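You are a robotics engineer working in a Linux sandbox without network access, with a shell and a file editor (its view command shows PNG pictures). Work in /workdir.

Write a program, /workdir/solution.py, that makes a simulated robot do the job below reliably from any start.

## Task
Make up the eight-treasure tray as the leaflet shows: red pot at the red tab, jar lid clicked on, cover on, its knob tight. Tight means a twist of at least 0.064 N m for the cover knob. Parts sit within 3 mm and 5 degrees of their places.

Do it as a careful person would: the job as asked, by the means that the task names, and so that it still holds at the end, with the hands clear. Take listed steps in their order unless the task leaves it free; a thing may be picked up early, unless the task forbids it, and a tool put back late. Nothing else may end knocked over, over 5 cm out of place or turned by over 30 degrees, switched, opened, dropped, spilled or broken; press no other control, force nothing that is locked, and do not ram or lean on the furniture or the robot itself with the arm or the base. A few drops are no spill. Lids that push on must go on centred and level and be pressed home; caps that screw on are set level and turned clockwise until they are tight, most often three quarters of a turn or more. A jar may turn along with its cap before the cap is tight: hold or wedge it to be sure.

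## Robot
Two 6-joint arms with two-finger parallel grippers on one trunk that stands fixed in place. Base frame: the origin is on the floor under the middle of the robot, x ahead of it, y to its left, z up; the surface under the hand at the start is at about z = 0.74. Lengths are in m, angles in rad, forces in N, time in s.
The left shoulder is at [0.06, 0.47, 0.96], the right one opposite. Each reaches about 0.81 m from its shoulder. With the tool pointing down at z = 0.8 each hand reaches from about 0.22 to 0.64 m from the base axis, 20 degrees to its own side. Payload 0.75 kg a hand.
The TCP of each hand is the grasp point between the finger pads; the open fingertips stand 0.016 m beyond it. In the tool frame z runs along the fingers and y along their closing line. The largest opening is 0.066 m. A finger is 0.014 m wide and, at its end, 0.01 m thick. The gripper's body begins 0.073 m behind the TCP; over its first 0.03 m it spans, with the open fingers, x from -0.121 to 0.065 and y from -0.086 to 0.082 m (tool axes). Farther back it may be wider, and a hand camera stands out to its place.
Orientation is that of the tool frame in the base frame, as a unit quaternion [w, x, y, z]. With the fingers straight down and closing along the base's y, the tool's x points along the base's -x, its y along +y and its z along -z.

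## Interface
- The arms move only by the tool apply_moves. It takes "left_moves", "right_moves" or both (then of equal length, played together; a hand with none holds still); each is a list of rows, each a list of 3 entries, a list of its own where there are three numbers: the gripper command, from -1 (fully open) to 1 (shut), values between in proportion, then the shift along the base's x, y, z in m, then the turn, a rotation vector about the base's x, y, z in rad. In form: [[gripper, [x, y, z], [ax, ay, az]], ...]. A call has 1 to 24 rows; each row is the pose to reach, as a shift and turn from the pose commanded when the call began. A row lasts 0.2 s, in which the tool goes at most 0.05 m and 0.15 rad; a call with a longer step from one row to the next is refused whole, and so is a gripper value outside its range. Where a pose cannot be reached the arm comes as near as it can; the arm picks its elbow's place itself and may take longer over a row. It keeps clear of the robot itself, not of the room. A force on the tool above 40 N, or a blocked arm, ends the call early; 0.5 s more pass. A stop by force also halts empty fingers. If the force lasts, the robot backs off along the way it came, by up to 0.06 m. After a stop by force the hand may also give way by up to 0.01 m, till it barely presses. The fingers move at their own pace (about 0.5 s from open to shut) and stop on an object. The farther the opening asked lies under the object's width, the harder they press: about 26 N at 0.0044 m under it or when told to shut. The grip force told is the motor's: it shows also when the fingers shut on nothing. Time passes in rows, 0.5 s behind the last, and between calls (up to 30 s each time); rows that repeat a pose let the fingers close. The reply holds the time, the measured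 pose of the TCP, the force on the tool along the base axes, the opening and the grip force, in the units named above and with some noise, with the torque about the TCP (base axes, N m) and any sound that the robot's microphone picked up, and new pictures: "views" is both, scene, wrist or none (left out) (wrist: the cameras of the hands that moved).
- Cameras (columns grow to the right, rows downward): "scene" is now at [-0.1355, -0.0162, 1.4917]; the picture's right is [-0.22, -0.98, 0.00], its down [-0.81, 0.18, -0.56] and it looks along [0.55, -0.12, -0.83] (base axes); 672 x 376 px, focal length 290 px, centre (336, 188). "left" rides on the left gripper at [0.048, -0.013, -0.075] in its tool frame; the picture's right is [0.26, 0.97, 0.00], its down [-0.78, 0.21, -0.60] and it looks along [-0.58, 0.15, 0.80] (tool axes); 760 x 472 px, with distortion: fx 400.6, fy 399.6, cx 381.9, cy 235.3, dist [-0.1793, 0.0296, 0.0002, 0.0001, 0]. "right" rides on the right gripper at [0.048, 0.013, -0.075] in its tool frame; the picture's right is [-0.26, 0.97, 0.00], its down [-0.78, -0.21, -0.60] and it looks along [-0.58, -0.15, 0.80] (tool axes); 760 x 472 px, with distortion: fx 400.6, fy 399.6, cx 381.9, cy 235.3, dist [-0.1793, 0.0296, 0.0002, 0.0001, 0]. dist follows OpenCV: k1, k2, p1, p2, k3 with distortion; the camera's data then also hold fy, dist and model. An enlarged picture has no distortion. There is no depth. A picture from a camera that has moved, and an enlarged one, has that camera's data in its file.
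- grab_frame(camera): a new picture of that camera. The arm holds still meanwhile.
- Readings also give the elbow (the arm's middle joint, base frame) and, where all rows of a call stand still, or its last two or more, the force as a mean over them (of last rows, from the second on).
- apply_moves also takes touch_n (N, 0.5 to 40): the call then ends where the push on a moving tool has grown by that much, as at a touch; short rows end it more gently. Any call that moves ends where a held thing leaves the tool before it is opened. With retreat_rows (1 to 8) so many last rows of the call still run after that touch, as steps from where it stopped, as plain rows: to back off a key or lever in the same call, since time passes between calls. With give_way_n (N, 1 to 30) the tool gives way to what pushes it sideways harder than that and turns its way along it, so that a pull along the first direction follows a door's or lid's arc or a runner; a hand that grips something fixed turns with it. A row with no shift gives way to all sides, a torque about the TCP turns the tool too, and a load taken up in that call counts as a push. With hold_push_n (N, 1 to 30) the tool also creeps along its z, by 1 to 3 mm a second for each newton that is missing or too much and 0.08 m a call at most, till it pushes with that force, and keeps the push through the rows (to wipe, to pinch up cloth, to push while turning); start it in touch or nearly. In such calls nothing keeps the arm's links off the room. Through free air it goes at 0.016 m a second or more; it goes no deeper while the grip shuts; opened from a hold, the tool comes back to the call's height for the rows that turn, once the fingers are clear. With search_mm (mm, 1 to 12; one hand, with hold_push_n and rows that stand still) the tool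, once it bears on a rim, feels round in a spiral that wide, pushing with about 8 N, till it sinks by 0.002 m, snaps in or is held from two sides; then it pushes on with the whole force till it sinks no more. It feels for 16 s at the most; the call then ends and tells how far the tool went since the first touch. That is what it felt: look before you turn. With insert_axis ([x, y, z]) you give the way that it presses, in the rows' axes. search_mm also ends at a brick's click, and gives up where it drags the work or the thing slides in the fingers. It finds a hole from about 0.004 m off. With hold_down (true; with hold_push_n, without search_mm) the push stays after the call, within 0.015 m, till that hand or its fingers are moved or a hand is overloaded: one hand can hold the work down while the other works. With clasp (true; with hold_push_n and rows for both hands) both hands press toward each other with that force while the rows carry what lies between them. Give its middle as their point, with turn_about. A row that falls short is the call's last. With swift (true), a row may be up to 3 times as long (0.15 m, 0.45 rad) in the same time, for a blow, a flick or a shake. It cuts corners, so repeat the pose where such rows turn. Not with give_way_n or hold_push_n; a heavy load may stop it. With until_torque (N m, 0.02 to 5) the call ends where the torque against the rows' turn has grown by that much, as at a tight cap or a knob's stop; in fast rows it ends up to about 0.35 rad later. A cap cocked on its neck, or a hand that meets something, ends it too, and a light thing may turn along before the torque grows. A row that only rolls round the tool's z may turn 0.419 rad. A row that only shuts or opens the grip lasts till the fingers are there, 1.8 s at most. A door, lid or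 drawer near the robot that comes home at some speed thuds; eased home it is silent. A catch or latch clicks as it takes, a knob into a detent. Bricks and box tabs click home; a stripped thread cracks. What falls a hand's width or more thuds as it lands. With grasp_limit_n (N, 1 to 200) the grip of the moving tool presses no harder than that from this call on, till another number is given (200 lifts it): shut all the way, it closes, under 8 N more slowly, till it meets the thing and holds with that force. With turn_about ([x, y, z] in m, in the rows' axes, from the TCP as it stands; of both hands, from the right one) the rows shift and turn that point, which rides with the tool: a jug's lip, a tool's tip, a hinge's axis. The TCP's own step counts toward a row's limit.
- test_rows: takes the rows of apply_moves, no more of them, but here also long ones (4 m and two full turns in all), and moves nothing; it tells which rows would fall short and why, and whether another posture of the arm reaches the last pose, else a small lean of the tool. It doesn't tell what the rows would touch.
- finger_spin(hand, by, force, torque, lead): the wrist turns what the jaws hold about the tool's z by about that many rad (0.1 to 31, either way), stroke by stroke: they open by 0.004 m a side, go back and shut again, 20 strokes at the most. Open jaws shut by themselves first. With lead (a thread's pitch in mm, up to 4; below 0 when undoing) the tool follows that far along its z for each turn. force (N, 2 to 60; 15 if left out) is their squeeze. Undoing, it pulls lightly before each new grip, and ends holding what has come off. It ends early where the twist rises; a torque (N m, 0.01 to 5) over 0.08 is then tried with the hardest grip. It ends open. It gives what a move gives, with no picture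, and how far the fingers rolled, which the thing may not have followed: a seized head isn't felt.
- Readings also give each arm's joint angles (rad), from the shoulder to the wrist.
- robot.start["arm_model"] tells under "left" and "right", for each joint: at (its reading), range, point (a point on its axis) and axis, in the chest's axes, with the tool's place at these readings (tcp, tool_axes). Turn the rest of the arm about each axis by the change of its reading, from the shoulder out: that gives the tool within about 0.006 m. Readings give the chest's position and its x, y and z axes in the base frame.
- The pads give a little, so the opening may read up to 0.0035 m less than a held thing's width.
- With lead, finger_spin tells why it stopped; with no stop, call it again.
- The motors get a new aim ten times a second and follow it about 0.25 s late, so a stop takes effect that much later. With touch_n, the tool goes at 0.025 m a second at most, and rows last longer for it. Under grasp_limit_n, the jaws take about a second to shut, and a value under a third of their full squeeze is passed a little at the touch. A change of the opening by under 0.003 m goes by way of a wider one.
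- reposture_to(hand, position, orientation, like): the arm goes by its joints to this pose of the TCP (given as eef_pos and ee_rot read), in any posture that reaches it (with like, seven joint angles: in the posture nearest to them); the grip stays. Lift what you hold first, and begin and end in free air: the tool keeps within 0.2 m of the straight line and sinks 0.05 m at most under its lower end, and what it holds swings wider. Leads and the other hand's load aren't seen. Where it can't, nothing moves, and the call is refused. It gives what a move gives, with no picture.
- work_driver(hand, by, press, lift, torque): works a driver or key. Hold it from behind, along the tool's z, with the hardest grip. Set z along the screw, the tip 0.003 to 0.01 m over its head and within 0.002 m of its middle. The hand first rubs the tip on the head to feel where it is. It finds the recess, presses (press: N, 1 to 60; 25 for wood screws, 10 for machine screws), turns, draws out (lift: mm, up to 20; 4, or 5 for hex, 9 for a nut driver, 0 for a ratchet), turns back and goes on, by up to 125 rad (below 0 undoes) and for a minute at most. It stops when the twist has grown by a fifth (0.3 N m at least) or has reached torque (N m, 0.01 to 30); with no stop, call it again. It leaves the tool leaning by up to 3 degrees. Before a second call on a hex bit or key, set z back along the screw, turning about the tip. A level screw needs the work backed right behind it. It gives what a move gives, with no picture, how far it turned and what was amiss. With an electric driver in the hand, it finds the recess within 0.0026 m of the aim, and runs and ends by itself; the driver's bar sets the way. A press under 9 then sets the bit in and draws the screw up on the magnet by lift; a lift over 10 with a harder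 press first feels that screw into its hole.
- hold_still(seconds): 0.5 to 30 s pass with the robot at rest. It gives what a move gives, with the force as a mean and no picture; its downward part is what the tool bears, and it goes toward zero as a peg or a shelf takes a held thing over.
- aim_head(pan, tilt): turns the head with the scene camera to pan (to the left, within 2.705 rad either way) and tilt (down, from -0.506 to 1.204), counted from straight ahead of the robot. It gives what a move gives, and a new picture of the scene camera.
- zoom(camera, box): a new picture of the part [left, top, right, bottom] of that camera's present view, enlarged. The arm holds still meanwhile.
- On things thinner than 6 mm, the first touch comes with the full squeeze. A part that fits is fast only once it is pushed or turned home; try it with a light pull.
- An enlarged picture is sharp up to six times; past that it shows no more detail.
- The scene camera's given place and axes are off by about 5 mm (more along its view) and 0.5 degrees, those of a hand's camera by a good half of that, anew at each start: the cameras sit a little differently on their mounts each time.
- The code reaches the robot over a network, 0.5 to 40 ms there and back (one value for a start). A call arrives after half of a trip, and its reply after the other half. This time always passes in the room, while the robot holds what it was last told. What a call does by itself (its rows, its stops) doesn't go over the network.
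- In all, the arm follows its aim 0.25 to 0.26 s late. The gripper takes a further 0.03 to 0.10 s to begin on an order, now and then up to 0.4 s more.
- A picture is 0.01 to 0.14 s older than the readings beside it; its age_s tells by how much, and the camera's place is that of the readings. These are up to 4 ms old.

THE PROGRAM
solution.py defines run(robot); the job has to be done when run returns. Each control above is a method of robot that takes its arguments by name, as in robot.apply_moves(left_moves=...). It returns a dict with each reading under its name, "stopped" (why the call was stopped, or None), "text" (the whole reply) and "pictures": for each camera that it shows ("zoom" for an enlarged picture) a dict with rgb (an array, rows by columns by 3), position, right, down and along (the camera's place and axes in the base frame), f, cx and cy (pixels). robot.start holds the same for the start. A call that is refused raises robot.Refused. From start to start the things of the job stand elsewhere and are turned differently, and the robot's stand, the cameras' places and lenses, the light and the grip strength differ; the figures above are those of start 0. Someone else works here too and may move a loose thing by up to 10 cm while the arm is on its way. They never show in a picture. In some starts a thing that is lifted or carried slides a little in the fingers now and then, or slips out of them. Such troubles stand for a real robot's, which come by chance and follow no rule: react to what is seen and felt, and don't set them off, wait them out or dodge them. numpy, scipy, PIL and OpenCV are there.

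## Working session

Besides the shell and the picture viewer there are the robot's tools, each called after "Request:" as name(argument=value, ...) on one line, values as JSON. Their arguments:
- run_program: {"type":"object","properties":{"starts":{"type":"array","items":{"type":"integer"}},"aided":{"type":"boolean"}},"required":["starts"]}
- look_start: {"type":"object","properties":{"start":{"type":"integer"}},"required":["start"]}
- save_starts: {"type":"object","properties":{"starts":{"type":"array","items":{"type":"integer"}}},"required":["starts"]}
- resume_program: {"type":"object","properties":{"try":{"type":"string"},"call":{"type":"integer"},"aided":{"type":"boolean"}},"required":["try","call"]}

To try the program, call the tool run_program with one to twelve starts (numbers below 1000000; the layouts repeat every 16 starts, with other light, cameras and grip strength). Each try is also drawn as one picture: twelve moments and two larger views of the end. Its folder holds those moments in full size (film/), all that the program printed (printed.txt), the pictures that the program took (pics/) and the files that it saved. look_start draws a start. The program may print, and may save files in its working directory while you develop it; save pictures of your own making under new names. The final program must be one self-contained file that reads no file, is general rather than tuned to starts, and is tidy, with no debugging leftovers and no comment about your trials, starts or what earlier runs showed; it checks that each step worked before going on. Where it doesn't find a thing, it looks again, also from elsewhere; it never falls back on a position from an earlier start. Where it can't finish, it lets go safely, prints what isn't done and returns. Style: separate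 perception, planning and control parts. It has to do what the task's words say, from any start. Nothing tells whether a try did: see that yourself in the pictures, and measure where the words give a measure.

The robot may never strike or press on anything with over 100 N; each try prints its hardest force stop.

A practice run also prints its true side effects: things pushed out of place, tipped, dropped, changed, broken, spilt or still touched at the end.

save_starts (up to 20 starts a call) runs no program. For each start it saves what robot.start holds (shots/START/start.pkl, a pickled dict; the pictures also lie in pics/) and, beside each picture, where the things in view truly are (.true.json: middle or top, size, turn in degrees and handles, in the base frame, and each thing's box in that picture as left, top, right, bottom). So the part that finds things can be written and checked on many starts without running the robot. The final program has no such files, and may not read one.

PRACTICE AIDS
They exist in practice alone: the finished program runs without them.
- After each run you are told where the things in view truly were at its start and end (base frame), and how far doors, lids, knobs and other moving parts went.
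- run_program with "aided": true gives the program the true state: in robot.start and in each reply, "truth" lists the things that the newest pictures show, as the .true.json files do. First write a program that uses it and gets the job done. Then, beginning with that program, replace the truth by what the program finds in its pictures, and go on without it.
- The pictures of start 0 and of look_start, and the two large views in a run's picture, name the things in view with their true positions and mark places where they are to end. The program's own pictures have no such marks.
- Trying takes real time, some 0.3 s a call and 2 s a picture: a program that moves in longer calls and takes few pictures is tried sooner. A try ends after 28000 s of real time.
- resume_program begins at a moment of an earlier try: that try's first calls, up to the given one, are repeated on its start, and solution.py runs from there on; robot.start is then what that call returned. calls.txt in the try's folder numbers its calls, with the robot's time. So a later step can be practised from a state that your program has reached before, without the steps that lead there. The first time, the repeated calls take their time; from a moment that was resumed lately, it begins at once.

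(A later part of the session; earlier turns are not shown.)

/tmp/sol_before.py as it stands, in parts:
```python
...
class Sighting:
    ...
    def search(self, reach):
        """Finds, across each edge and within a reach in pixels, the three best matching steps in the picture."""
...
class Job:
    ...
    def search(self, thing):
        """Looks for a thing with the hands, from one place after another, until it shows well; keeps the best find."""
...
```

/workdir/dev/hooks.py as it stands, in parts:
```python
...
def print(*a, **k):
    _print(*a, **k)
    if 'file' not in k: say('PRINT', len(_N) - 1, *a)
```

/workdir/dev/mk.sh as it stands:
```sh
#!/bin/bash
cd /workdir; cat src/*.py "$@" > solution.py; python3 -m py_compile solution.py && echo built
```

```bash
cd /workdir && cat src/60_job.py; sed -n 120,160p src/22_things.py
```

```text
# ======================================================================================================
# The job
# ======================================================================================================

Step = collections.namedtuple("Step", "words done action things", defaults=[()])


class Job:
    """Works through the leaflet's steps. After a trouble it clears the hands, looks over the table afresh and goes on
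    with the first step that is not done."""

    MOST_TRIES, MOST_FAILURES = 10, 3

    def __init__(self, robot):
        self.link, self.kit = Link(robot), Kit()
        self.arms = [Arm(self.link, side) for side in ("left", "right")]
        self.eyes = Eyes(self.link, self.kit)
        self.planner = Planner(self.kit, self.arms, self.eyes)
        self.hands = Hands(self.kit, self.arms, self.eyes, self.planner)
        self.tray_shifted, self.tray_settled = np.zeros(3), None
        self.ready = self.lid_clicked = self.knob_tight = False
        self.failures = collections.Counter()  # by thing, since the last step that worked

    def tray_in_reach(self):
        """Whether the tray still stands where it was found to be within reach, or has no wall left to be shifted by."""
        if all(pot.placed for pot in self.kit.pots):
            return True
        return self.tray_settled is not None and length(self.kit.tray.pose[:3, 3] - self.tray_settled) < 0.02

    def trusts(self, thing):
        """Whether a thing is taken to be where it seems: it showed well, and not too much has failed with it."""
        return thing not in self.eyes.unsure and self.failures[thing] < 2

    def steps(self):
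        kit = self.kit
        yield Step("look over the table", self.ready, self.get_ready)
        yield Step("find the tray", kit.tray.pose is not None, self.search, [kit.tray])
        for thing in kit.loose():
            yield Step(f"make sure of the {thing.name}", self.trusts(thing), self.search, [thing])
            yield Step(f"set the {thing.name} upright", not thing.askew, self.set_upright, [thing])
        yield Step("bring the tray within reach", kit.tray.pose is not None and self.tray_in_reach(), self.shift_tray)
        for thing in kit.sequence:
            yield Step(f"find the {thing.name}", thing.pose is not None, self.search, [thing])
            yield Step(f"put the {thing.name} in its place", thing.placed, self.bring, [thing])
            if thing is kit.lid:
                yield Step("click the jar lid on", self.lid_clicked, self.click_lid)
        yield Step("tighten the cover knob", self.knob_tight, self.tighten_knob)
        yield Step("take the hands away", self.hands.working is None, self.hands.park)

    def steps_left(self):
        return [step for step in self.steps() if not step.done]

    def work(self):
        tries = collections.Counter()
        while self.steps_left():
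            step = self.steps_left()[0]
            tries[step.words] += 1
            hopeless = any(self.failures[thing] > self.MOST_FAILURES for thing in step.things)
            if hopeless or tries[step.words] > self.MOST_TRIES:
                break
            try:
                step.action(*step.things)
                self.failures.clear()
            except Changed as news:
                print(f"Planning anew: {news}.")
                if any(arm.load for arm in self.arms):
                    self.recover()
            except SETBACKS as trouble:
                print(f"Could not {step.words}: {trouble}.")
                self.failures.update(step.things)
                self.recover()

    def recover(self):
        for attempt in range(6):
            try:
                if attempt >= 3:
                    self.hands.unload()
                self.hands.get_clear()
                if self.ready:
                    self.eyes.survey()
                return
            except SETBACKS as trouble:
                print(f"Could not clear the hands: {trouble}.")

    def get_ready(self):
        """Takes the arms out of the head's view, finds the things, and lets each arm learn where it is."""
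        for arm in self.arms:
            arm.swing_to(arm.rest)
        for arm in self.arms:
            self.hands.learn_mount(arm)
        self.eyes.aim_head(0, 0.9)
        self.eyes.survey()
        if not self.kit.found():
            raise Trouble("nothing of the job is to be seen")
        self.planner.mark_bench()
        middle = np.mean([thing.pose[1, 3] for thing in self.kit.found()])
        for arm in self.arms:
            self.hands.look_over(arm, 0.42, middle / 2 + 0.16 * arm.sign)
        self.ready = True

    def search(self, thing):
        """Looks for a thing with the hands, from one place after another, until it shows well; keeps the best find."""
        last_seen = np.array([0.5, 0]) if thing.pose is None else thing.pose[:2, 3]
        places = [last_seen, *itertools.product((0.36, 0.51, 0.66), (0.08, -0.08, 0.26, -0.26, 0.44, -0.44))]
        best, best_share = None, 0.0
        for x, y in sorted(places, key=lambda place: length(last_seen - place)):
            thing.pose = None
            self.hands.look_over(self.arms[int(y < 0)], x, y)
            share = self.eyes.find([thing], self.eyes.last_views)[thing]
            if thing.pose is not None and share > best_share:
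                best, best_share = thing.pose, share
            thing.pose = best
            if best_share > 0.8:
                break
        if thing.pose is None:
            raise Trouble("it is nowhere to be seen")
        self.eyes.unsure.discard(thing)

    def set_upright(self, thing):
        self.hands.move_to_spot(self.planner.righting(thing))

    def shift_tray(self):
        """Shifts the tray a little where that makes its places easier to reach; what is in its way is moved first."""
        tray = self.kit.tray
        shift, in_way = self.planner.tray_shift(self.tray_shifted)
        for thing in in_way:
            place = shifted(self.kit.place_of(thing), shift)
            self.hands.move_to_spot(self.planner.route(thing, place, kept_free=self.planner.swept(shift)))
        if shift.any():
            self.hands.drag_tray(self.planner.drag(shift))
        self.tray_shifted, self.tray_settled = self.tray_shifted + shift, tray.pose[:3, 3]

    def bring(self, thing):
        """Brings a thing to its place, or one leg nearer. If there is no way, the tray's place is thought over."""
        try:
            leg = self.planner.next_leg(thing)
        except Trouble:
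            self.tray_settled = None
            raise
        if leg.spot is None:
            self.hands.move_into_tray(leg)
        else:
            self.hands.move_to_spot(leg)

    def click_lid(self):
        self.hands.press_lid(self.planner.press(self.kit.lid))
        self.lid_clicked = True

    def tighten_knob(self):
        self.hands.screw_on(*self.planner.strokes(self.kit.knob))
        self.knob_tight = True


def run(robot):
    job = Job(robot)
    job.work()
    if job.steps_left():
        job.recover()
        print("Not done: " + "; ".join(step.words for step in job.steps_left()) + ".")
    else:
        print("The tray is made up and its knob is tight.")
    def mirroring(self):
        """What mirrors its neighbours in the tray too much to be told from them."""
        return [thing for thing in (self.jar, self.lid) if thing.placed]

    def put(self, thing, pose):
        """Takes note of a thing's new pose; what is in the tray goes along with it."""
        for content in self.contents(thing):
            content.pose = pose @ inverse(thing.pose) @ content.pose
        thing.pose = pose

    def place_of(self, thing):
        if thing in self.pots:
            compartment = turned(self.tray.pose, self.pots.index(thing) * np.pi / 4)
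            return compartment @ pose_of([POT_RADIUS, 0, TRAY_FLOOR], rot_z(np.pi))
        base, height = {self.jar: (self.tray, TRAY_FLOOR), self.lid: (self.jar, LID_SEAT),
                        self.cover: (self.tray, COVER_SEAT), self.knob: (self.cover, COVER_DISC + KNOB_PERCH)}[thing]
        under = base.pose if base is self.tray or base.placed else self.place_of(base)
        return pose_of(carry(under, height * UP), self.tray.pose[:3, :3])

    def sits(self, thing):
        """Whether a thing is in its place. Until it is pressed home the lid may lean a little."""
        offset = inverse(self.place_of(thing)) @ thing.pose
        lowest = -0.003 - THREAD_LENGTH * (thing is self.knob)
        return (length(offset[:2, 3]) < 0.003 and lowest < offset[2, 3] < 0.003
                and tilt_of(offset) < (8 if thing is self.lid else 4) * DEG
                and (not thing.period or abs(wrapped(yaw_of(offset), thing.period)) < 4 * DEG))

    def seat(self, thing):
        """Takes note that a thing is in its place, and so level and at a known height; only the knob's may differ."""
        height = thing.pose[2, 3] if thing is self.knob else self.place_of(thing)[2, 3]
        thing.pose, thing.placed = pose_of([*thing.pose[:2, 3], height], rot_z(yaw_of(thing.pose))), True

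    def knob_travel(self):
        return self.place_of(self.knob)[2, 3] - self.knob.pose[2, 3]
```

```bash
cd /workdir && dev/mk.sh dev/hooks.py
```

```text
built
```

Request:
run_program(starts=[267,270,283], aided=true)

```text
start 267: the program ran to its end; ended at 1385 s after 1110 calls; force stops 0; side effects: none; picture: runs/042_start267/film.png
truly, at the start (base frame, m): lacquer tray middle [0.505, -0.125, 0.755], turned -90.0 degrees; red snack pot middle [0.324, -0.223, 0.765], turned -95.0 degrees; teal snack pot middle [0.441, -0.349, 0.765], turned -72.0 degrees; orange snack pot middle [0.33, 0.246, 0.765], turned -161.0 degrees; purple snack pot middle [0.32, 0.005, 0.765], turned -90.0 degrees; yellow snack pot middle [0.565, -0.331, 0.765], turned -75.0 degrees; blue snack pot middle [0.322, -0.114, 0.765], turned -95.0 degrees; pink snack pot middle [0.326, -0.375, 0.765], turned -94.0 degrees; green snack pot middle [0.324, 0.121, 0.765], turned -85.0 degrees; seed jar middle [0.334, -0.48, 0.763], turned -111.0 degrees; tray cover middle [0.521, 0.15, 0.767], turned -90.0 degrees; jar lid middle [0.463, -0.478, 0.746], turned -164.0 degrees; cover knob middle [0.588, -0.463, 0.753], turned -97.0 degrees; side board middle [0.47, -0.67, 0.795], turned -90.0 degrees; label rail middle [0.428, -0.67, 0.771], turned -90.0 degrees; cone shelf middle [0.331, -0.67, 0.757], turned -90.0 degrees
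truly, at the end (base frame, m): lacquer tray middle [0.486, -0.139, 0.755], turned -93.0 degrees; red snack pot middle [0.425, -0.135, 0.771], turned -93.0 degrees; teal snack pot middle [0.443, -0.186, 0.771], turned -48.0 degrees; orange snack pot middle [0.491, -0.209, 0.771], turned -3.0 degrees; purple snack pot middle [0.543, -0.191, 0.771], turned 42.0 degrees; yellow snack pot middle [0.566, -0.141, 0.771], turned 87.0 degrees; blue snack pot middle [0.547, -0.091, 0.771], turned 132.0 degrees; pink snack pot middle [0.499, -0.068, 0.771], turned 177.0 degrees; green snack pot middle [0.448, -0.087, 0.771], turned -137.0 degrees; seed jar middle [0.495, -0.138, 0.769], turned -104.0 degrees; tray cover middle [0.495, -0.139, 0.789], turned -49.0 degrees; jar lid middle [0.495, -0.138, 0.792], turned 158.0 degrees; cover knob middle [0.495, -0.139, 0.82], turned -99.0 degrees; express label middle [0.437, 0.48, 0.815], turned -90.0 degrees; gift box right wall top middle [0.314, 0.575, 0.741], turned to 0.0 degrees (shut 90.0, open 0.0); gift box right inner wall middle [0.314, 0.536, 0.741], turned to 0.0 degrees (shut 90.0, open 0.0)
truly, parts that move: gift box right wall top turns from 90 (shut) to 0 (open) degrees: 0 at the start, 0 to 0 on the way, 0 at the end; gift box right inner wall turns from 90 (shut) to 0 (open) degrees: 0 at the start, 0 to 0 on the way, 0 at the end
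The tray is made up and its knob is tight.

start 270: the program ran to its end; ended at 964 s after 651 calls; force stops 0; side effects: none; picture: runs/042_start270/film.png
truly, at the start (base frame, m): lacquer tray middle [0.505, -0.125, 0.755], turned -90.0 degrees; red snack pot middle [0.314, -0.234, 0.765], turned -87.0 degrees; teal snack pot middle [0.432, -0.343, 0.765], turned -93.0 degrees; orange snack pot middle [0.345, 0.284, 0.765], turned 179.0 degrees; purple snack pot middle [0.314, -0.012, 0.765], turned -91.0 degrees; yellow snack pot middle [0.579, -0.32, 0.765], turned -174.0 degrees; blue snack pot middle [0.325, -0.119, 0.765], turned -97.0 degrees; pink snack pot middle [0.327, -0.35, 0.765], turned -87.0 degrees; green snack pot middle [0.313, 0.141, 0.765], turned -91.0 degrees; seed jar middle [0.356, -0.461, 0.763], turned -92.0 degrees; tray cover middle [0.521, 0.15, 0.767], turned -90.0 degrees; jar lid middle [0.504, -0.462, 0.746], turned 162.0 degrees; cover knob middle [0.658, -0.475, 0.753], turned -163.0 degrees; side board middle [0.47, -0.67, 0.795], turned -90.0 degrees
truly, at the end (base frame, m): lacquer tray middle [0.51, -0.122, 0.755], turned -91.0 degrees; red snack pot middle [0.448, -0.121, 0.771], turned -91.0 degrees; teal snack pot middle [0.468, -0.17, 0.771], turned -46.0 degrees; orange snack pot middle [0.518, -0.192, 0.771], turned -1.0 degrees; purple snack pot middle [0.567, -0.172, 0.771], turned 45.0 degrees; yellow snack pot middle [0.589, -0.122, 0.771], turned 89.0 degrees; blue snack pot middle [0.569, -0.073, 0.771], turned 135.0 degrees; pink snack pot middle [0.519, -0.051, 0.771], turned 180.0 degrees; green snack pot middle [0.468, -0.071, 0.771], turned -135.0 degrees; seed jar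 middle [0.518, -0.121, 0.769], turned -92.0 degrees; tray cover middle [0.518, -0.122, 0.789], turned 178.0 degrees; jar lid middle [0.518, -0.121, 0.792], turned -167.0 degrees; cover knob middle [0.518, -0.122, 0.82], turned -166.0 degrees; express label middle [0.437, 0.48, 0.815], turned -90.0 degrees; gift box right wall top middle [0.314, 0.575, 0.741], turned to 0.0 degrees (shut 90.0, open 0.0); gift box right inner wall middle [0.314, 0.536, 0.741], turned to 0.0 degrees (shut 90.0, open 0.0)
truly, parts that move: gift box right wall top turns from 90 (shut) to 0 (open) degrees: 0 at the start, 0 to 0 on the way, 0 at the end; gift box right inner wall turns from 90 (shut) to 0 (open) degrees: 0 at the start, 0 to 0 on the way, 0 at the end
The tray is made up and its knob is tight.

start 283: the program ran to its end; ended at 1154 s after 760 calls; force stops 0; side effects: none; picture: runs/042_start283/film.png
truly, at the start (base frame, m): lacquer tray middle [0.505, -0.125, 0.755], turned -90.0 degrees; red snack pot middle [0.324, -0.223, 0.765], turned -95.0 degrees; teal snack pot middle [0.441, -0.349, 0.765], turned -72.0 degrees; orange snack pot middle [0.33, 0.246, 0.765], turned -161.0 degrees; purple snack pot middle [0.32, 0.005, 0.765], turned -90.0 degrees; yellow snack pot middle [0.565, -0.331, 0.765], turned -75.0 degrees; blue snack pot middle [0.322, -0.114, 0.765], turned -95.0 degrees; pink snack pot middle [0.326, -0.375, 0.765], turned -94.0 degrees; green snack pot middle [0.324, 0.121, 0.765], turned -85.0 degrees; seed jar middle [0.334, -0.48, 0.763], turned -111.0 degrees; tray cover middle [0.521, 0.15, 0.767], turned -90.0 degrees; jar lid middle [0.463, -0.478, 0.746], turned -164.0 degrees; cover knob middle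 [0.588, -0.463, 0.753], turned -97.0 degrees; cone shelf middle [0.331, -0.67, 0.757], turned -90.0 degrees; shelf rest middle [0.331, -0.67, 0.747], turned -90.0 degrees; label rail middle [0.428, -0.67, 0.771], turned -90.0 degrees
truly, at the end (base frame, m): lacquer tray middle [0.463, -0.171, 0.755], turned -103.0 degrees; red snack pot middle [0.403, -0.157, 0.771], turned -103.0 degrees; teal snack pot middle [0.412, -0.21, 0.771], turned -58.0 degrees; orange snack pot middle [0.455, -0.241, 0.771], turned -13.0 degrees; purple snack pot middle [0.509, -0.233, 0.771], turned 32.0 degrees; yellow snack pot middle [0.54, -0.189, 0.771], turned 77.0 degrees; blue snack pot middle [0.531, -0.136, 0.771], turned 121.0 degrees; pink snack pot middle [0.488, -0.104, 0.771], turned 167.0 degrees; green snack pot middle [0.435, -0.113, 0.771], turned -148.0 degrees; seed jar middle [0.471, -0.172, 0.769], turned 155.0 degrees; tray cover middle [0.471, -0.173, 0.789], turned -59.0 degrees; jar lid middle [0.471, -0.172, 0.792], turned 154.0 degrees; cover knob middle [0.471, -0.173, 0.82], turned -112.0 degrees; express label middle [0.437, 0.48, 0.815], turned -90.0 degrees; gift box right wall top middle [0.314, 0.575, 0.741], turned to 0.0 degrees (shut 90.0, open 0.0); gift box right inner wall middle [0.314, 0.536, 0.741], turned to 0.0 degrees (shut 90.0, open 0.0)
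truly, parts that move: gift box right wall top turns from 90 (shut) to 0 (open) degrees: 0 at the start, 0 to 0 on the way, 0 at the end; gift box right inner wall turns from 90 (shut) to 0 (open) degrees: 0 at the start, 0 to 0 on the way, 0 at the end
Could not tighten the cover knob: the right arm was stopped: stopped in row 20 (right hand): the held thing left the tool; the commanded pose is now the measured one.
Could not tighten the cover knob: the right arm was stopped: stopped in row 21 (right hand): the held thing left the tool; the commanded pose is now the measured one.
Could not tighten the cover knob: the right arm was stopped: stopped in row 2 (right hand): the held thing left the tool; the commanded pose is now the measured one.
Could not tighten the cover knob: the right arm was stopped: stopped in row 17 (right hand): the held thing left the tool; the commanded pose is now the measured one.
The tray is made up and its knob is tight.
```

```bash
cd /workdir && dev/mk.sh && for s in 267 283 270; do echo == $s; grep -E "stroke|run_down|tighten|PRINT|  twist" runs/042_start$s/dev.txt | awk '/  twist/{printf "%s/%s ", $2,$4; t=1; next} {if(t){print ""; t=0}; print}' | sed -e 's/    stroke: travel//' -e 's/, 0.755//' | cut -c1-150; done
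```

```text
built
== 267
strokes right swing 150
[420] run_down 
 1.2 ([0.513, -0.127, 0.826], 114.0, 0.813) (-45.0, 0) ([0.505, -0.126], -90.0)
 1.8 ([0.512, -0.127, 0.825], -37.0, 0.812) (-45.0, 0) ([0.504, -0.126], -90.0)
 2.2 ([0.513, -0.126, 0.825], 173.0, 0.812) (-45.0, 0) ([0.504, -0.126], -90.0)
 2.5 ([0.513, -0.126, 0.824], 22.0, 0.811) (-45.0, 0) ([0.504, -0.126], -90.0)
 3.0 ([0.514, -0.126, 0.824], -128.0, 0.811) (-46.0, 0) ([0.505, -0.126], -90.0)
 3.2 ([0.513, -0.125, 0.824], 81.0, 0.811) (-46.0, 0) ([0.505, -0.126], -90.0)
 3.0 ([0.513, -0.125, 0.823], -70.0, 0.81) (-46.0, 0) ([0.505, -0.126], -90.0)
 3.5 ([0.514, -0.125, 0.823], 138.0, 0.81) (-46.0, 0) ([0.506, -0.125], -90.0)
 4.1 ([0.514, -0.126, 0.822], -13.0, 0.809) (-46.0, 0) ([0.505, -0.126], -90.0)
 4.4 ([0.513, -0.126, 0.822], -163.0, 0.809) (-46.0, 0) ([0.505, -0.126], -90.0)
 4.5 ([0.513, -0.126, 0.821], 46.0, 0.808) (-46.0, 0) ([0.505, -0.126], -90.0)
[514] tighten 
0.019/43.6 0.030/43.6 0.042/43.6 
 4.6 ([0.513, -0.126, 0.821], 46.0, 0.808) (-46.0, 0) ([0.505, -0.126], -90.0)
0.044/28.4 0.083/28.4 0.045/28.4 0.029/28.4 0.033/28.4 0.024/28.4 0.017/28.4 -0.004/28.4 0.023/28.4 0.006/28.4 
 5.6 ([0.511, -0.127, 0.821], -13.0, 0.808) (-46.0, 0) ([0.503, -0.127], -91.0)
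0.011/28.2 0.029/28.2 0.031/28.2 0.012/28.2 0.009/28.2 0.008/28.2 0.016/28.2 0.002/28.2 0.021/28.2 0.017/28.2 
 5.2 ([0.511, -0.128, 0.821], -74.0, 0.808) (-46.0, 0) ([0.503, -0.127], -91.0)
0.064/28.0 0.002/28.0 0.002/28.1 0.030/28.1 0.044/28.1 0.038/28.1 0.004/28.1 0.012/28.1 0.048/28.1 0.029/28.1 
 5.2 ([0.509, -0.128, 0.821], -134.0, 0.808) (-46.0, 0) ([0.502, -0.128], -91.0)
0.041/28.3 0.027/28.3 0.059/28.3 0.066/28.3 0.038/28.3 0.029/28.3 0.016/28.3 0.014/28.3 0.033/28.3 0.040/28.3 
 6.4 ([0.506, -0.131, 0.821], 165.0, 0.808) (-46.0, 0) ([0.498, -0.131], -91.0)
0.069/28.2 0.054/28.2 0.036/28.2 0.004/28.2 0.010/28.2 0.051/28.2 0.024/28.1 0.010/28.1 0.004/28.1 0.014/28.1 
 5.8 ([0.504, -0.132, 0.821], 104.0, 0.808) (-46.0, 0) ([0.496, -0.132], -91.0)
0.067/27.9 0.047/27.9 -0.005/28.0 0.018/28.0 0.006/28.0 0.013/28.0 0.020/28.0 0.008/28.0 0.008/28.0 0.006/28.0 
 5.9 ([0.501, -0.134, 0.82], 43.0, 0.807) (-46.0, 0) ([0.493, -0.134], -91.0)
0.027/27.9 0.019/27.9 0.036/27.9 0.020/27.9 0.057/27.9 0.012/27.9 0.065/27.9 0.026/27.9 0.008/27.9 0.028/27.9 
 6.5 ([0.498, -0.136, 0.82], -16.0, 0.807) (-47.0, 0) ([0.49, -0.136], -92.0)
0.038/28.1 0.020/27.9 0.016/27.9 -0.006/27.9 0.072/27.9 0.023/27.9 0.015/27.9 0.015/27.9 0.037/27.9 0.054/27.9 
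 6.3 ([0.496, -0.137, 0.82], -76.0, 0.807) (-47.0, 0) ([0.488, -0.137], -92.0)
0.092/28.1 0.089/28.1 0.054/28.1 0.357/28.2 
 7.1 ([0.495, -0.139, 0.82], -99.0, 0.807) (-48.0, 0) ([0.487, -0.138], -92.0)
0.279/28.8 
 7.1 ([0.495, -0.139, 0.82], -99.0, 0.807) (-49.0, 0) ([0.486, -0.139], -93.0)
PRINT 1110 The tray is made up and its knob is tight.
== 283
strokes right swing 150
[447] run_down 
 0.6 ([0.512, -0.125, 0.826], 112.0, 0.813) (-45.0, 0) ([0.504, -0.125], -90.0)
 1.4 ([0.513, -0.124, 0.825], -40.0, 0.812) (-45.0, 0) ([0.504, -0.125], -90.0)
 1.8 ([0.513, -0.124, 0.825], 169.0, 0.812) (-45.0, 0) ([0.504, -0.125], -90.0)
 2.5 ([0.513, -0.124, 0.824], 19.0, 0.811) (-45.0, 0) ([0.504, -0.125], -90.0)
 2.9 ([0.513, -0.124, 0.824], -132.0, 0.811) (-45.0, 0) ([0.504, -0.125], -90.0)
 3.2 ([0.513, -0.124, 0.824], 78.0, 0.811) (-45.0, 0) ([0.504, -0.125], -90.0)
 3.7 ([0.513, -0.124, 0.823], -72.0, 0.81) (-45.0, 0) ([0.504, -0.125], -90.0)
 4.0 ([0.513, -0.124, 0.823], 138.0, 0.81) (-45.0, 0) ([0.504, -0.125], -90.0)
 4.6 ([0.513, -0.124, 0.822], -12.0, 0.809) (-45.0, 0) ([0.505, -0.125], -90.0)
 5.0 ([0.513, -0.124, 0.822], -162.0, 0.809) (-45.0, 0) ([0.505, -0.125], -90.0)
 5.4 ([0.513, -0.124, 0.821], 48.0, 0.808) (-45.0, 0) ([0.505, -0.125], -90.0)
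 5.7 ([0.512, -0.125, 0.821], -102.0, 0.808) (-45.0, 0) ([0.504, -0.125], -90.0)
 6.1 ([0.513, -0.124, 0.821], 109.0, 0.808) (-45.0, 0) ([0.504, -0.125], -90.0)
 6.5 ([0.513, -0.124, 0.82], -41.0, 0.807) (-45.0, 0) ([0.504, -0.125], -90.0)
 6.8 ([0.513, -0.125, 0.82], -98.0, 0.807) (-46.0, 0) ([0.504, -0.125], -90.0)
 6.9 ([0.512, -0.126, 0.82], -99.0, 0.807) (-46.0, 0) ([0.504, -0.126], -90.0)
PRINT 580 Could not tighten the cover knob: the right arm was stopped: stopped in row 20 (right hand): the held thing left the tool; the commanded pos
strokes right swing 105
[597] run_down 
PRINT 599 Could not tighten the cover knob: the right arm was stopped: stopped in row 21 (right hand): the held thing left the tool; the commanded pos
strokes right swing 120
[616] run_down 
PRINT 619 Could not tighten the cover knob: the right arm was stopped: stopped in row 2 (right hand): the held thing left the tool; the commanded pose
strokes right swing 105
[636] run_down 
 6.7 ([0.482, -0.156, 0.82], -106.0, 0.807) (-53.0, 0) ([0.474, -0.155], -97.0)
 6.6 ([0.481, -0.157, 0.82], -106.0, 0.807) (-53.0, 0) ([0.473, -0.156], -97.0)
PRINT 652 Could not tighten the cover knob: the right arm was stopped: stopped in row 17 (right hand): the held thing left the tool; the commanded pos
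strokes right swing 75
[668] run_down 
 6.3 ([0.479, -0.161, 0.82], -107.0, 0.807) (-55.0, 0) ([0.471, -0.16], -99.0)
 6.3 ([0.478, -0.164, 0.82], -109.0, 0.807) (-56.0, 0) ([0.469, -0.163], -100.0)
 6.2 ([0.476, -0.166, 0.82], -109.0, 0.807) (-57.0, 0) ([0.468, -0.165], -101.0)
 6.0 ([0.475, -0.168, 0.82], -110.0, 0.807) (-58.0, 0) ([0.466, -0.166], -101.0)
 6.0 ([0.472, -0.172, 0.82], -111.0, 0.807) (-59.0, 0) ([0.463, -0.17], -103.0)
 6.0 ([0.471, -0.173, 0.82], -112.0, 0.807) (-59.0, 0) ([0.463, -0.171], -103.0)
[710] tighten 
0.021/43.0 0.012/43.0 0.040/43.0 
 5.9 ([0.471, -0.173, 0.82], -112.0, 0.807) (-59.0, 0) ([0.463, -0.171], -103.0)
0.343/28.4 
 6.0 ([0.471, -0.173, 0.82], -112.0, 0.807) (-59.0, 0) ([0.463, -0.171], -103.0)
0.381/28.4 
 6.0 ([0.471, -0.173, 0.82], -112.0, 0.807) (-59.0, 0) ([0.463, -0.171], -103.0)
PRINT 760 The tray is made up and its knob is tight.
== 270
strokes right swing 135
[442] run_down 
 0.9 ([0.515, -0.123, 0.826], 62.0, 0.813) (180.0, 0) ([0.507, -0.123], -90.0)
 1.6 ([0.516, -0.123, 0.825], -74.0, 0.812) (180.0, 0) ([0.507, -0.123], -90.0)
 1.7 ([0.516, -0.123, 0.825], 152.0, 0.812) (179.0, 0) ([0.507, -0.123], -90.0)
 1.9 ([0.517, -0.122, 0.825], 17.0, 0.812) (179.0, 0) ([0.508, -0.122], -90.0)
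 2.5 ([0.516, -0.122, 0.824], -118.0, 0.811) (179.0, 0) ([0.508, -0.122], -90.0)
 2.6 ([0.517, -0.122, 0.824], 108.0, 0.811) (179.0, 0) ([0.508, -0.122], -90.0)
 3.1 ([0.517, -0.122, 0.823], -26.0, 0.81) (179.0, 0) ([0.508, -0.122], -90.0)
 3.7 ([0.517, -0.122, 0.823], -162.0, 0.81) (179.0, 0) ([0.508, -0.122], -90.0)
 3.9 ([0.516, -0.122, 0.823], 64.0, 0.81) (179.0, 0) ([0.508, -0.122], -90.0)
 4.1 ([0.517, -0.122, 0.822], -72.0, 0.809) (179.0, 0) ([0.508, -0.122], -90.0)
 4.5 ([0.516, -0.123, 0.822], 154.0, 0.809) (179.0, 0) ([0.508, -0.122], -90.0)
 5.2 ([0.517, -0.122, 0.822], 18.0, 0.809) (179.0, 0) ([0.508, -0.122], -90.0)
 5.2 ([0.518, -0.122, 0.821], -115.0, 0.808) (180.0, 0) ([0.508, -0.122], -90.0)
 5.5 ([0.518, -0.122, 0.821], 109.0, 0.808) (180.0, 0) ([0.509, -0.122], -90.0)
 6.0 ([0.518, -0.122, 0.82], -24.0, 0.807) (180.0, 0) ([0.509, -0.122], -90.0)
 6.4 ([0.518, -0.122, 0.82], -160.0, 0.807) (179.0, 0) ([0.509, -0.122], -90.0)
 6.8 ([0.518, -0.122, 0.82], -165.0, 0.807) (179.0, 0) ([0.51, -0.122], -90.0)
 6.4 ([0.518, -0.122, 0.82], -165.0, 0.807) (178.0, 0) ([0.51, -0.122], -90.0)
 6.3 ([0.519, -0.122, 0.82], -166.0, 0.807) (178.0, 0) ([0.51, -0.121], -90.0)
[599] tighten 
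0.033/43.6 0.041/43.6 0.029/43.6 
 6.4 ([0.519, -0.122, 0.82], -166.0, 0.807) (178.0, 0) ([0.51, -0.121], -90.0)
0.248/28.8 
 7.0 ([0.518, -0.122, 0.82], -166.0, 0.807) (178.0, 0) ([0.51, -0.121], -90.0)
0.194/28.6 
 6.5 ([0.518, -0.122, 0.82], -166.0, 0.807) (178.0, 0) ([0.51, -0.122], -91.0)
PRINT 651 The tray is made up and its knob is tight.
```

```bash
cd /workdir && cat src/40_arm.py; ls runs/042_start283/state*.pkl | tail -8;  ls runs/042_start267/state*.pkl | tail -30 | xargs -n1 basename | sort -V | tail -3
```

```text
# ======================================================================================================
# Control: the link to the robot, and its arms
# ======================================================================================================

class Link:
    """The robot and its newest readings."""

    def __init__(self, robot):
        self.robot, self.readings, self.sounds = robot, dict(robot.start), []

    def call(self, control, **arguments):
        try:
            reply = getattr(self.robot, control)(**arguments)
        except self.robot.Refused as refusal:
            raise Trouble(f"the robot refused {control}: {refusal}") from refusal
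        self.readings.update(reply)
        lines = reply["text"].splitlines()
        self.sounds += [line.removeprefix("heard:").strip() for line in lines if line.startswith("heard:")]
        return reply


class Arm:
    """One arm. Its soft joints sag and stick, so each command leads the joint angles that are wanted.

    `tool` is the true pose of the tool, `aim` the pose last commanded, `load` the thing in the hand and `hold` that
    thing's pose in the tool frame.
    """

    STIFFNESS = np.array([43.0, 265, 227, 18, 37, 10])  # N m / rad
    BREAKAWAY = np.array([0.001, 0.0015, 0.002, 0.002, 0.002, 0.002])  # a shorter way gets only a part of the lead

    def __init__(self, link, side):
        self.link, self.side, self.sign = link, side, 1 if side == "left" else -1
        self.chain = Chain(side, link.readings)
        self.calibration = Calibration(self.chain)
        self.aim = self.chain.pose(self.joints)
        self.mount = inverse(self.aim) @ camera_pose(link.readings["pictures"][side])
        self.rest = self.chain.solve(pose_of([0.3, 0.56 * self.sign, 1.03], rot_z(0.36 * self.sign) @ DOWN))
        self.wanted_gap, self.bias = WIDEST_GAP, np.zeros(6)
        self.load = self.hold = None

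    def reading(self, name):
        return self.link.readings[f"{self.side}_{name}"]

    @property
    def joints(self):
        """The joint angles, with the digits that their readings lack taken from the position of the tool."""
        joints = self.chain.from_reading(self.reading("joint angles"))
        jacobian = self.chain.jacobian(joints)[:3]
        miss = self.reading("eef_pos") - self.chain.pose(joints)[:3, 3]
        return joints + jacobian.T @ np.linalg.solve(jacobian @ jacobian.T + 0.02 * np.eye(3), miss)

    @property
    def tool(self):
        return self.calibration.true_pose(self.joints)

    @property
    def gap(self):
        return max(0.0, self.reading("finger_gap"))

    @property
    def holding(self):
        return self.load is not None and self.gap > 0.002

    def lead(self, joints, senses, force):
        """How far the command must lie beyond the joints for them to get there, moving in these senses."""
        points, axes, pose = self.chain.links(joints)
        outreach = length((points[3] - points[0])[:2]) - 0.45
        levers = axes @ np.cross(pose[:3, 2], -UP)
        sag = np.array([0, -0.0193 - 0.045 * outreach, -0.0082, -0.019 * levers[3], -0.0095 * levers[4], 0])
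        friction = np.array([0.0053, 0.0127 + 0.02 * outreach, 0.0088, 0.0024, 0.0036, 0.0056])
        return sag + senses * friction + np.cross(axes, pose[:3, 3] - points) @ force / self.STIFFNESS

    def command(self, poses, **options):
        """Sends poses as rows, adding rows where a step would be too long."""
        rows, grip = [self.aim], float(np.clip(1 - 2 * self.wanted_gap / WIDEST_GAP, -1, 1))
        for pose in poses:
            start, step = rows[-1], twist_between(rows[-1], pose)
            count = int(max(length(step[:3]) / 0.048, length(step[3:]) / 0.145)) + 1
            rows += [twisted(start, step * (k + 1) / count, start[:3, 3]) for k in range(count)]
        for first in range(1, len(rows), 24):
            twists = [twist_between(self.aim, pose) for pose in rows[first:first + 24]]
            moves = {f"{self.side}_moves": [[grip, twist[:3].tolist(), twist[3:].tolist()] for twist in twists]}
            reply = self.link.call("apply_moves", views="none", **moves, **options)
            self.aim = rows[first:first + 24][-1]
            if reply["stopped"]:
                self.aim = self.chain.pose(self.joints + self.lead(self.joints, 0, np.zeros(3)))
                raise Trouble(f"the {self.side} arm was stopped: {reply['stopped']}")

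    def follow(self, path, speed, force=np.zeros(3), free=True):
        """Moves along a path of joint angles, easing in and out. In free air it learns from what is left of the way."""
        path = np.vstack([self.joints, self.chain.within_reach(path)])
        places = np.array([self.chain.pose(joints)[:3, 3] for joints in path])
        steps = np.maximum(np.linalg.norm(np.diff(places, axis=0), axis=1),
                           0.25 * np.abs(np.diff(path, axis=0)).max(axis=1))
        way = np.r_[0, np.cumsum(steps + 1e-9)]
        count = int(way[-1] / (0.2 * speed)) + 2
        shares = np.linspace(0, 1, count + 1)[1:]
        marks = way[-1] * (shares - 0.1 * np.sin(2 * np.pi * shares))
        previous, senses, poses = path[0], np.zeros(6), []
        for joints in np.stack([np.interp(marks, way, angles) for angles in path.T], axis=1):
            previous, senses = joints, np.clip(senses + (joints - previous) / self.BREAKAWAY, -1, 1)
            pose = self.chain.pose(joints + self.lead(joints, senses, force))
            poses.append(twisted(pose, self.bias, pose[:3, 3]))
        self.command(poses)
        if free:
            left = self.chain.jacobian(path[-1]) @ ((path[-1] - self.joints) * (np.abs(senses) > 0.99))
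            self.bias += 0.4 * left / max(1.0, length(left[:3]) / 0.008, length(left[3:]) / 0.03)

    def go(self, pose, speed=0.04, **options):
        """Moves the tool straight to a true pose."""
        start, step = self.tool, twist_between(self.tool, pose)
        line = np.array([twisted(start, share * step, start[:3, 3]) for share in np.linspace(0, 1, 9)[1:]])
        self.follow(self.calibration.joints_for(line), speed, **options)

    def miss(self, pose):
        """How far the tool is from a pose, sideways; height and turn count less."""
        step = twist_between(self.tool, pose)
        return length(step * [1, 1, 0.4, 0.04, 0.04, 0.04])

    def settle(self, pose, tolerance=0.001, tries=4):
        for _ in range(tries):
            if self.miss(pose) < tolerance:
                break
            self.go(pose)

    def swing_to(self, joints):
        """Goes to a posture by the robot's own planning, after which the commanded pose is known."""
        pose = self.chain.pose(joints)
        x, y, z, w = Rotation.from_matrix(pose[:3, :3]).as_quat()
        self.link.call("reposture_to", hand=self.side, position=pose[:3, 3].tolist(), orientation=[w, x, y, z],
                       like=self.chain.as_reading(joints).tolist())
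        self.aim, self.bias = pose, np.zeros(6)

    def twist(self):
        """The clockwise twist that the wrist bears, its own friction included, as a mean over some readings."""
        torques = [self.link.call("hold_still", seconds=0.5)[f"{self.side}_torque"] for _ in range(5)]
        return -np.mean(torques, axis=0) @ self.tool[:3, 2]

    def set_gap(self, gap, **options):
        self.wanted_gap = gap
        self.command([self.aim] * 2, **options)
runs/042_start283/state390.pkl
runs/042_start283/state439.pkl
runs/042_start283/state44.pkl
runs/042_start283/state588.pkl
runs/042_start283/state607.pkl
runs/042_start283/state627.pkl
runs/042_start283/state660.pkl
runs/042_start283/state82.pkl
state354.pkl
state382.pkl
state411.pkl
```

```bash
cd /workdir && cat > tmp/turns.py <<'E'
import glob,re,numpy as np
for f in sorted(glob.glob('runs/*/dev.txt')):
    t=open(f).read()
    if 'run_down' not in t: continue
    head=t[:t.index('] run_down')]
    m=re.findall(r'cover knob est .*? true \(\[.*?\], (\S+), ',head)
    if not m: continue
    sw=float(re.findall(r'strokes (\w+) swing (\d+)',head)[-1][1]); side=re.findall(r'strokes (\w+) swing',head)[-1]
    yaw=float(m[-1]); tot=0; ds=[]; errs=[]; t0=None; light=True; ty=None
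    for l in t[t.index('] run_down'):].split('\n'):
        if '] tighten' in l: light=False
        k=re.search(r'stroke: travel (\S+) \(\[.*?\], (\S+), .*\], (\S+)\)$',l)
        if not k: continue
        y=float(k.group(2)); d=(yaw-y+60)%360-60; yaw=y; tot+=d; ty=float(k.group(3)); t0=ty if t0 is None else t0
        if light and d>0.8*sw: ds.append(d)
        errs.append(float(k.group(1))-tot/360)
    if ds: print('%-14s %-5s swing %3d mean %.1f first %d total %d  seen-true %.1f..%.1f'%(f.split('/')[1],side,sw,np.mean(ds),ds[0],tot-(t0-ty),min(errs),max(errs)))
E
python3 tmp/turns.py; sed -n 1,16p src/15_models.py; cat dev/rp.py | head -30; ls dev
```

```text
020_start102   left  swing  90 mean 91.0 first 91 total 182  seen-true -0.6..-0.4
021_start20    left  swing  75 mean 74.3 first 75 total 2160  seen-true -0.5..-0.0
021_start27    right swing 150 mean 150.1 first 151 total 2160  seen-true 0.1..0.7
021_start31    right swing  90 mean 90.5 first 91 total 2161  seen-true -0.6..0.9
023_start48    right swing  90 mean 90.5 first 91 total 2161  seen-true 0.5..0.9
023_start50    right swing  90 mean 89.8 first 89 total 2162  seen-true 0.7..1.0
023_start51    right swing  90 mean 90.3 first 89 total 2161  seen-true 0.4..0.8
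023_start53    right swing  90 mean 90.7 first 90 total 2161  seen-true 0.5..0.9
023_start57    left  swing  75 mean 74.5 first 75 total 2160  seen-true -0.8..-0.4
024_start55    left  swing  75 mean 74.3 first 75 total 2161  seen-true -0.8..-0.4
025_start72    right swing  75 mean 74.8 first 75 total 2162  seen-true -0.1..1.0
025_start74    left  swing  90 mean 89.5 first 89 total 2161  seen-true -0.6..0.1
025_start77    right swing  90 mean 90.0 first 89 total 2162  seen-true 0.6..0.9
025_start78    right swing 135 mean 135.0 first 134 total 2160  seen-true -0.0..1.0
027_start86    left  swing  90 mean 89.9 first 89 total 2162  seen-true -0.6..0.1
028_start100   left  swing  75 mean 74.5 first 75 total 2162  seen-true -0.5..0.1
028_start56    right swing  75 mean 75.1 first 75 total 2162  seen-true -0.5..0.6
028_start59    right swing 135 mean 134.9 first 134 total 2161  seen-true -0.1..0.9
031_start146   right swing  90 mean 90.1 first 92 total 2161  seen-true 0.7..0.9
031_start147   right swing  90 mean 90.0 first 90 total 2161  seen-true 0.5..0.8
031_start150   left  swing  90 mean 89.7 first 90 total 2161  seen-true -0.9..0.0
031_start151   left  swing  75 mean 74.5 first 73 total 2160  seen-true -0.7..-0.2
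031_start154   left  swing  90 mean 89.7 first 89 total 2162  seen-true -0.4..0.1
031_start156   right swing  90 mean 90.0 first 90 total 2161  seen-true -0.3..1.1
040_start229   right swing  90 mean 90.0 first 91 total 2162  seen-true 0.6..0.9
040_start255   right swing 105 mean 104.8 first 105 total 2161  seen-true 0.6..1.0
042_start267   right swing 150 mean 150.7 first 150 total 2160  seen-true -0.1..1.1
042_start270   right swing 135 mean 134.8 first 134 total 2161  seen-true 0.3..1.0
042_start283   right swing 150 mean 150.3 first 151 total 2162  seen-true -0.1..0.9

# Each thing's origin lies on the table under its middle. A pot's x points to its narrow end, the tray's to its tab.

POT_ORDER = ("red", "teal", "orange", "purple", "yellow", "blue", "pink", "green")  # counterclockwise from the tab
TRAY_FLOOR, TRAY_LEDGE, TRAY_RIDGE, TRAY_LIP = 0.006, 0.020, 0.0198, 0.029
TRAY_TAB = box((0.121, 0.131), (-0.012, 0.012), (0.008,))
POT_RADIUS, POT_TOP = 0.0703, 0.032
POT_MIDDLE = np.array([-0.009, 0, POT_TOP / 2])  # equally far from its three long walls
JAR_TOP, LID_HEIGHT, LID_SEAT = 0.046, 0.0116, 0.040
COVER_SEAT, COVER_TOP, COVER_DISC, COVER_STUD = 0.0215, 0.0427, 0.044, 0.053
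KNOB_PERCH = 0.007  # over the disc, before the thread has taken it
THREAD_LENGTH, THREAD_PITCH = 0.006, 0.001


def pot_shape(paint):
    def wedge(half_length, half_width):
"""replay saved looks: rp.py run_dir [numbers]"""
exec(open('/workdir/dev/geo2.py').read())
import types,time,re
_NAMES = {'tray': 'lacquer tray', 'cover': 'tray cover'}
def mm(v): return np.round(np.asarray(v)*1e3,1)
_ffh, _refine = Eyes.fit_from_hand, Fit.refine
_LASTFIT = [None]
def refine(self, *a, **k):
    _LASTFIT[0] = self; return _refine(self, *a, **k)
Fit.refine = refine
def ffh(self, *a):
    r = _ffh(self, *a); self.fit = _LASTFIT[0]; return r
Eyes.fit_from_hand = ffh
Eyes.hand_view = property(lambda self: self.last_views[0])
class FakeArm:
    tool=property(lambda s:s.calibration.true_pose(s.joints))
def replay(path,head=True,loosen=False):
    st=pickle.load(open(path,'rb')); p=dict(st['picture']); p['rgb']=cv2.imdecode(p['rgb'],1)
    s=int(re.search(r'start(\d+)',path).group(1))%16
    start=pickle.load(open(f'shots/{s}/start.pkl','rb'))
    kit=Kit()
    for t,P,pl in zip(kit.things,st['poses'],st['placed']): t.pose=P; t.placed=pl
    a=FakeArm(); a.side=st['side']; a.joints=st['joints']; a.gap=st['gap']; a.mount=st['mount']; a.hold=st['hold']
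    a.chain=Chain(a.side,start)
    if 'shoulder' in st: a.chain.shoulder=st['shoulder']
    a.calibration=Calibration(a.chain); a.calibration.state,a.calibration.covariance,a.calibration.last_joints=[x.copy() for x in st['cal']]
    if loosen: a.calibration.loosen()
    by={t.name:t for t in kit.things}; a.load=by.get(st['load'])
    pics={a.side:p}; eyes=Eyes(types.SimpleNamespace(call=lambda *x,**k:{'pictures':pics}),kit)
    if 'zoom' in st:
a1.py
a2.py
a3.py
a4.py
a5.py
a6.py
base.py
base2.py
e2.py
e3.py
e4.py
ed.py
f1.py
f2.py
f3.py
f4.py
fl.py
g1.py
g10.py
g11.py
g12.py
g13.py
g2.py
g3.py
g4.py
g5.py
g6.py
g7.py
g8.py
g9.py
geo.py
geo2.py
h1.py
h2.py
h3.py
hooks.py
k1.py
kin.py
la.py
la2.py
lk.py
m1.py
m2.py
mk.sh
mont.py
mt.py
mt2.py
p1.py
p2.py
q1.py
q2.py
q3.py
q4.py
q5.py
q6.py
q7.py
res.py
rl.py
rp.py
s1.py
s2.py
s3.py
s4.py
sf.py
sf2.py
sim.py
st.py
sv.py
t1.py
t2.py
t3.py
t4.py
t5.py
t6.py
t7.py
t8.py
t9.py
tr.py
w1.py
w2.py
x1.py
x2.py
x3.py
x4.py
x5.py
x6.py
x7.py
x8.py
x9.py
xd.py
xl.py
xp.py
xq.py
xr.py
xs.py
xv.py
```

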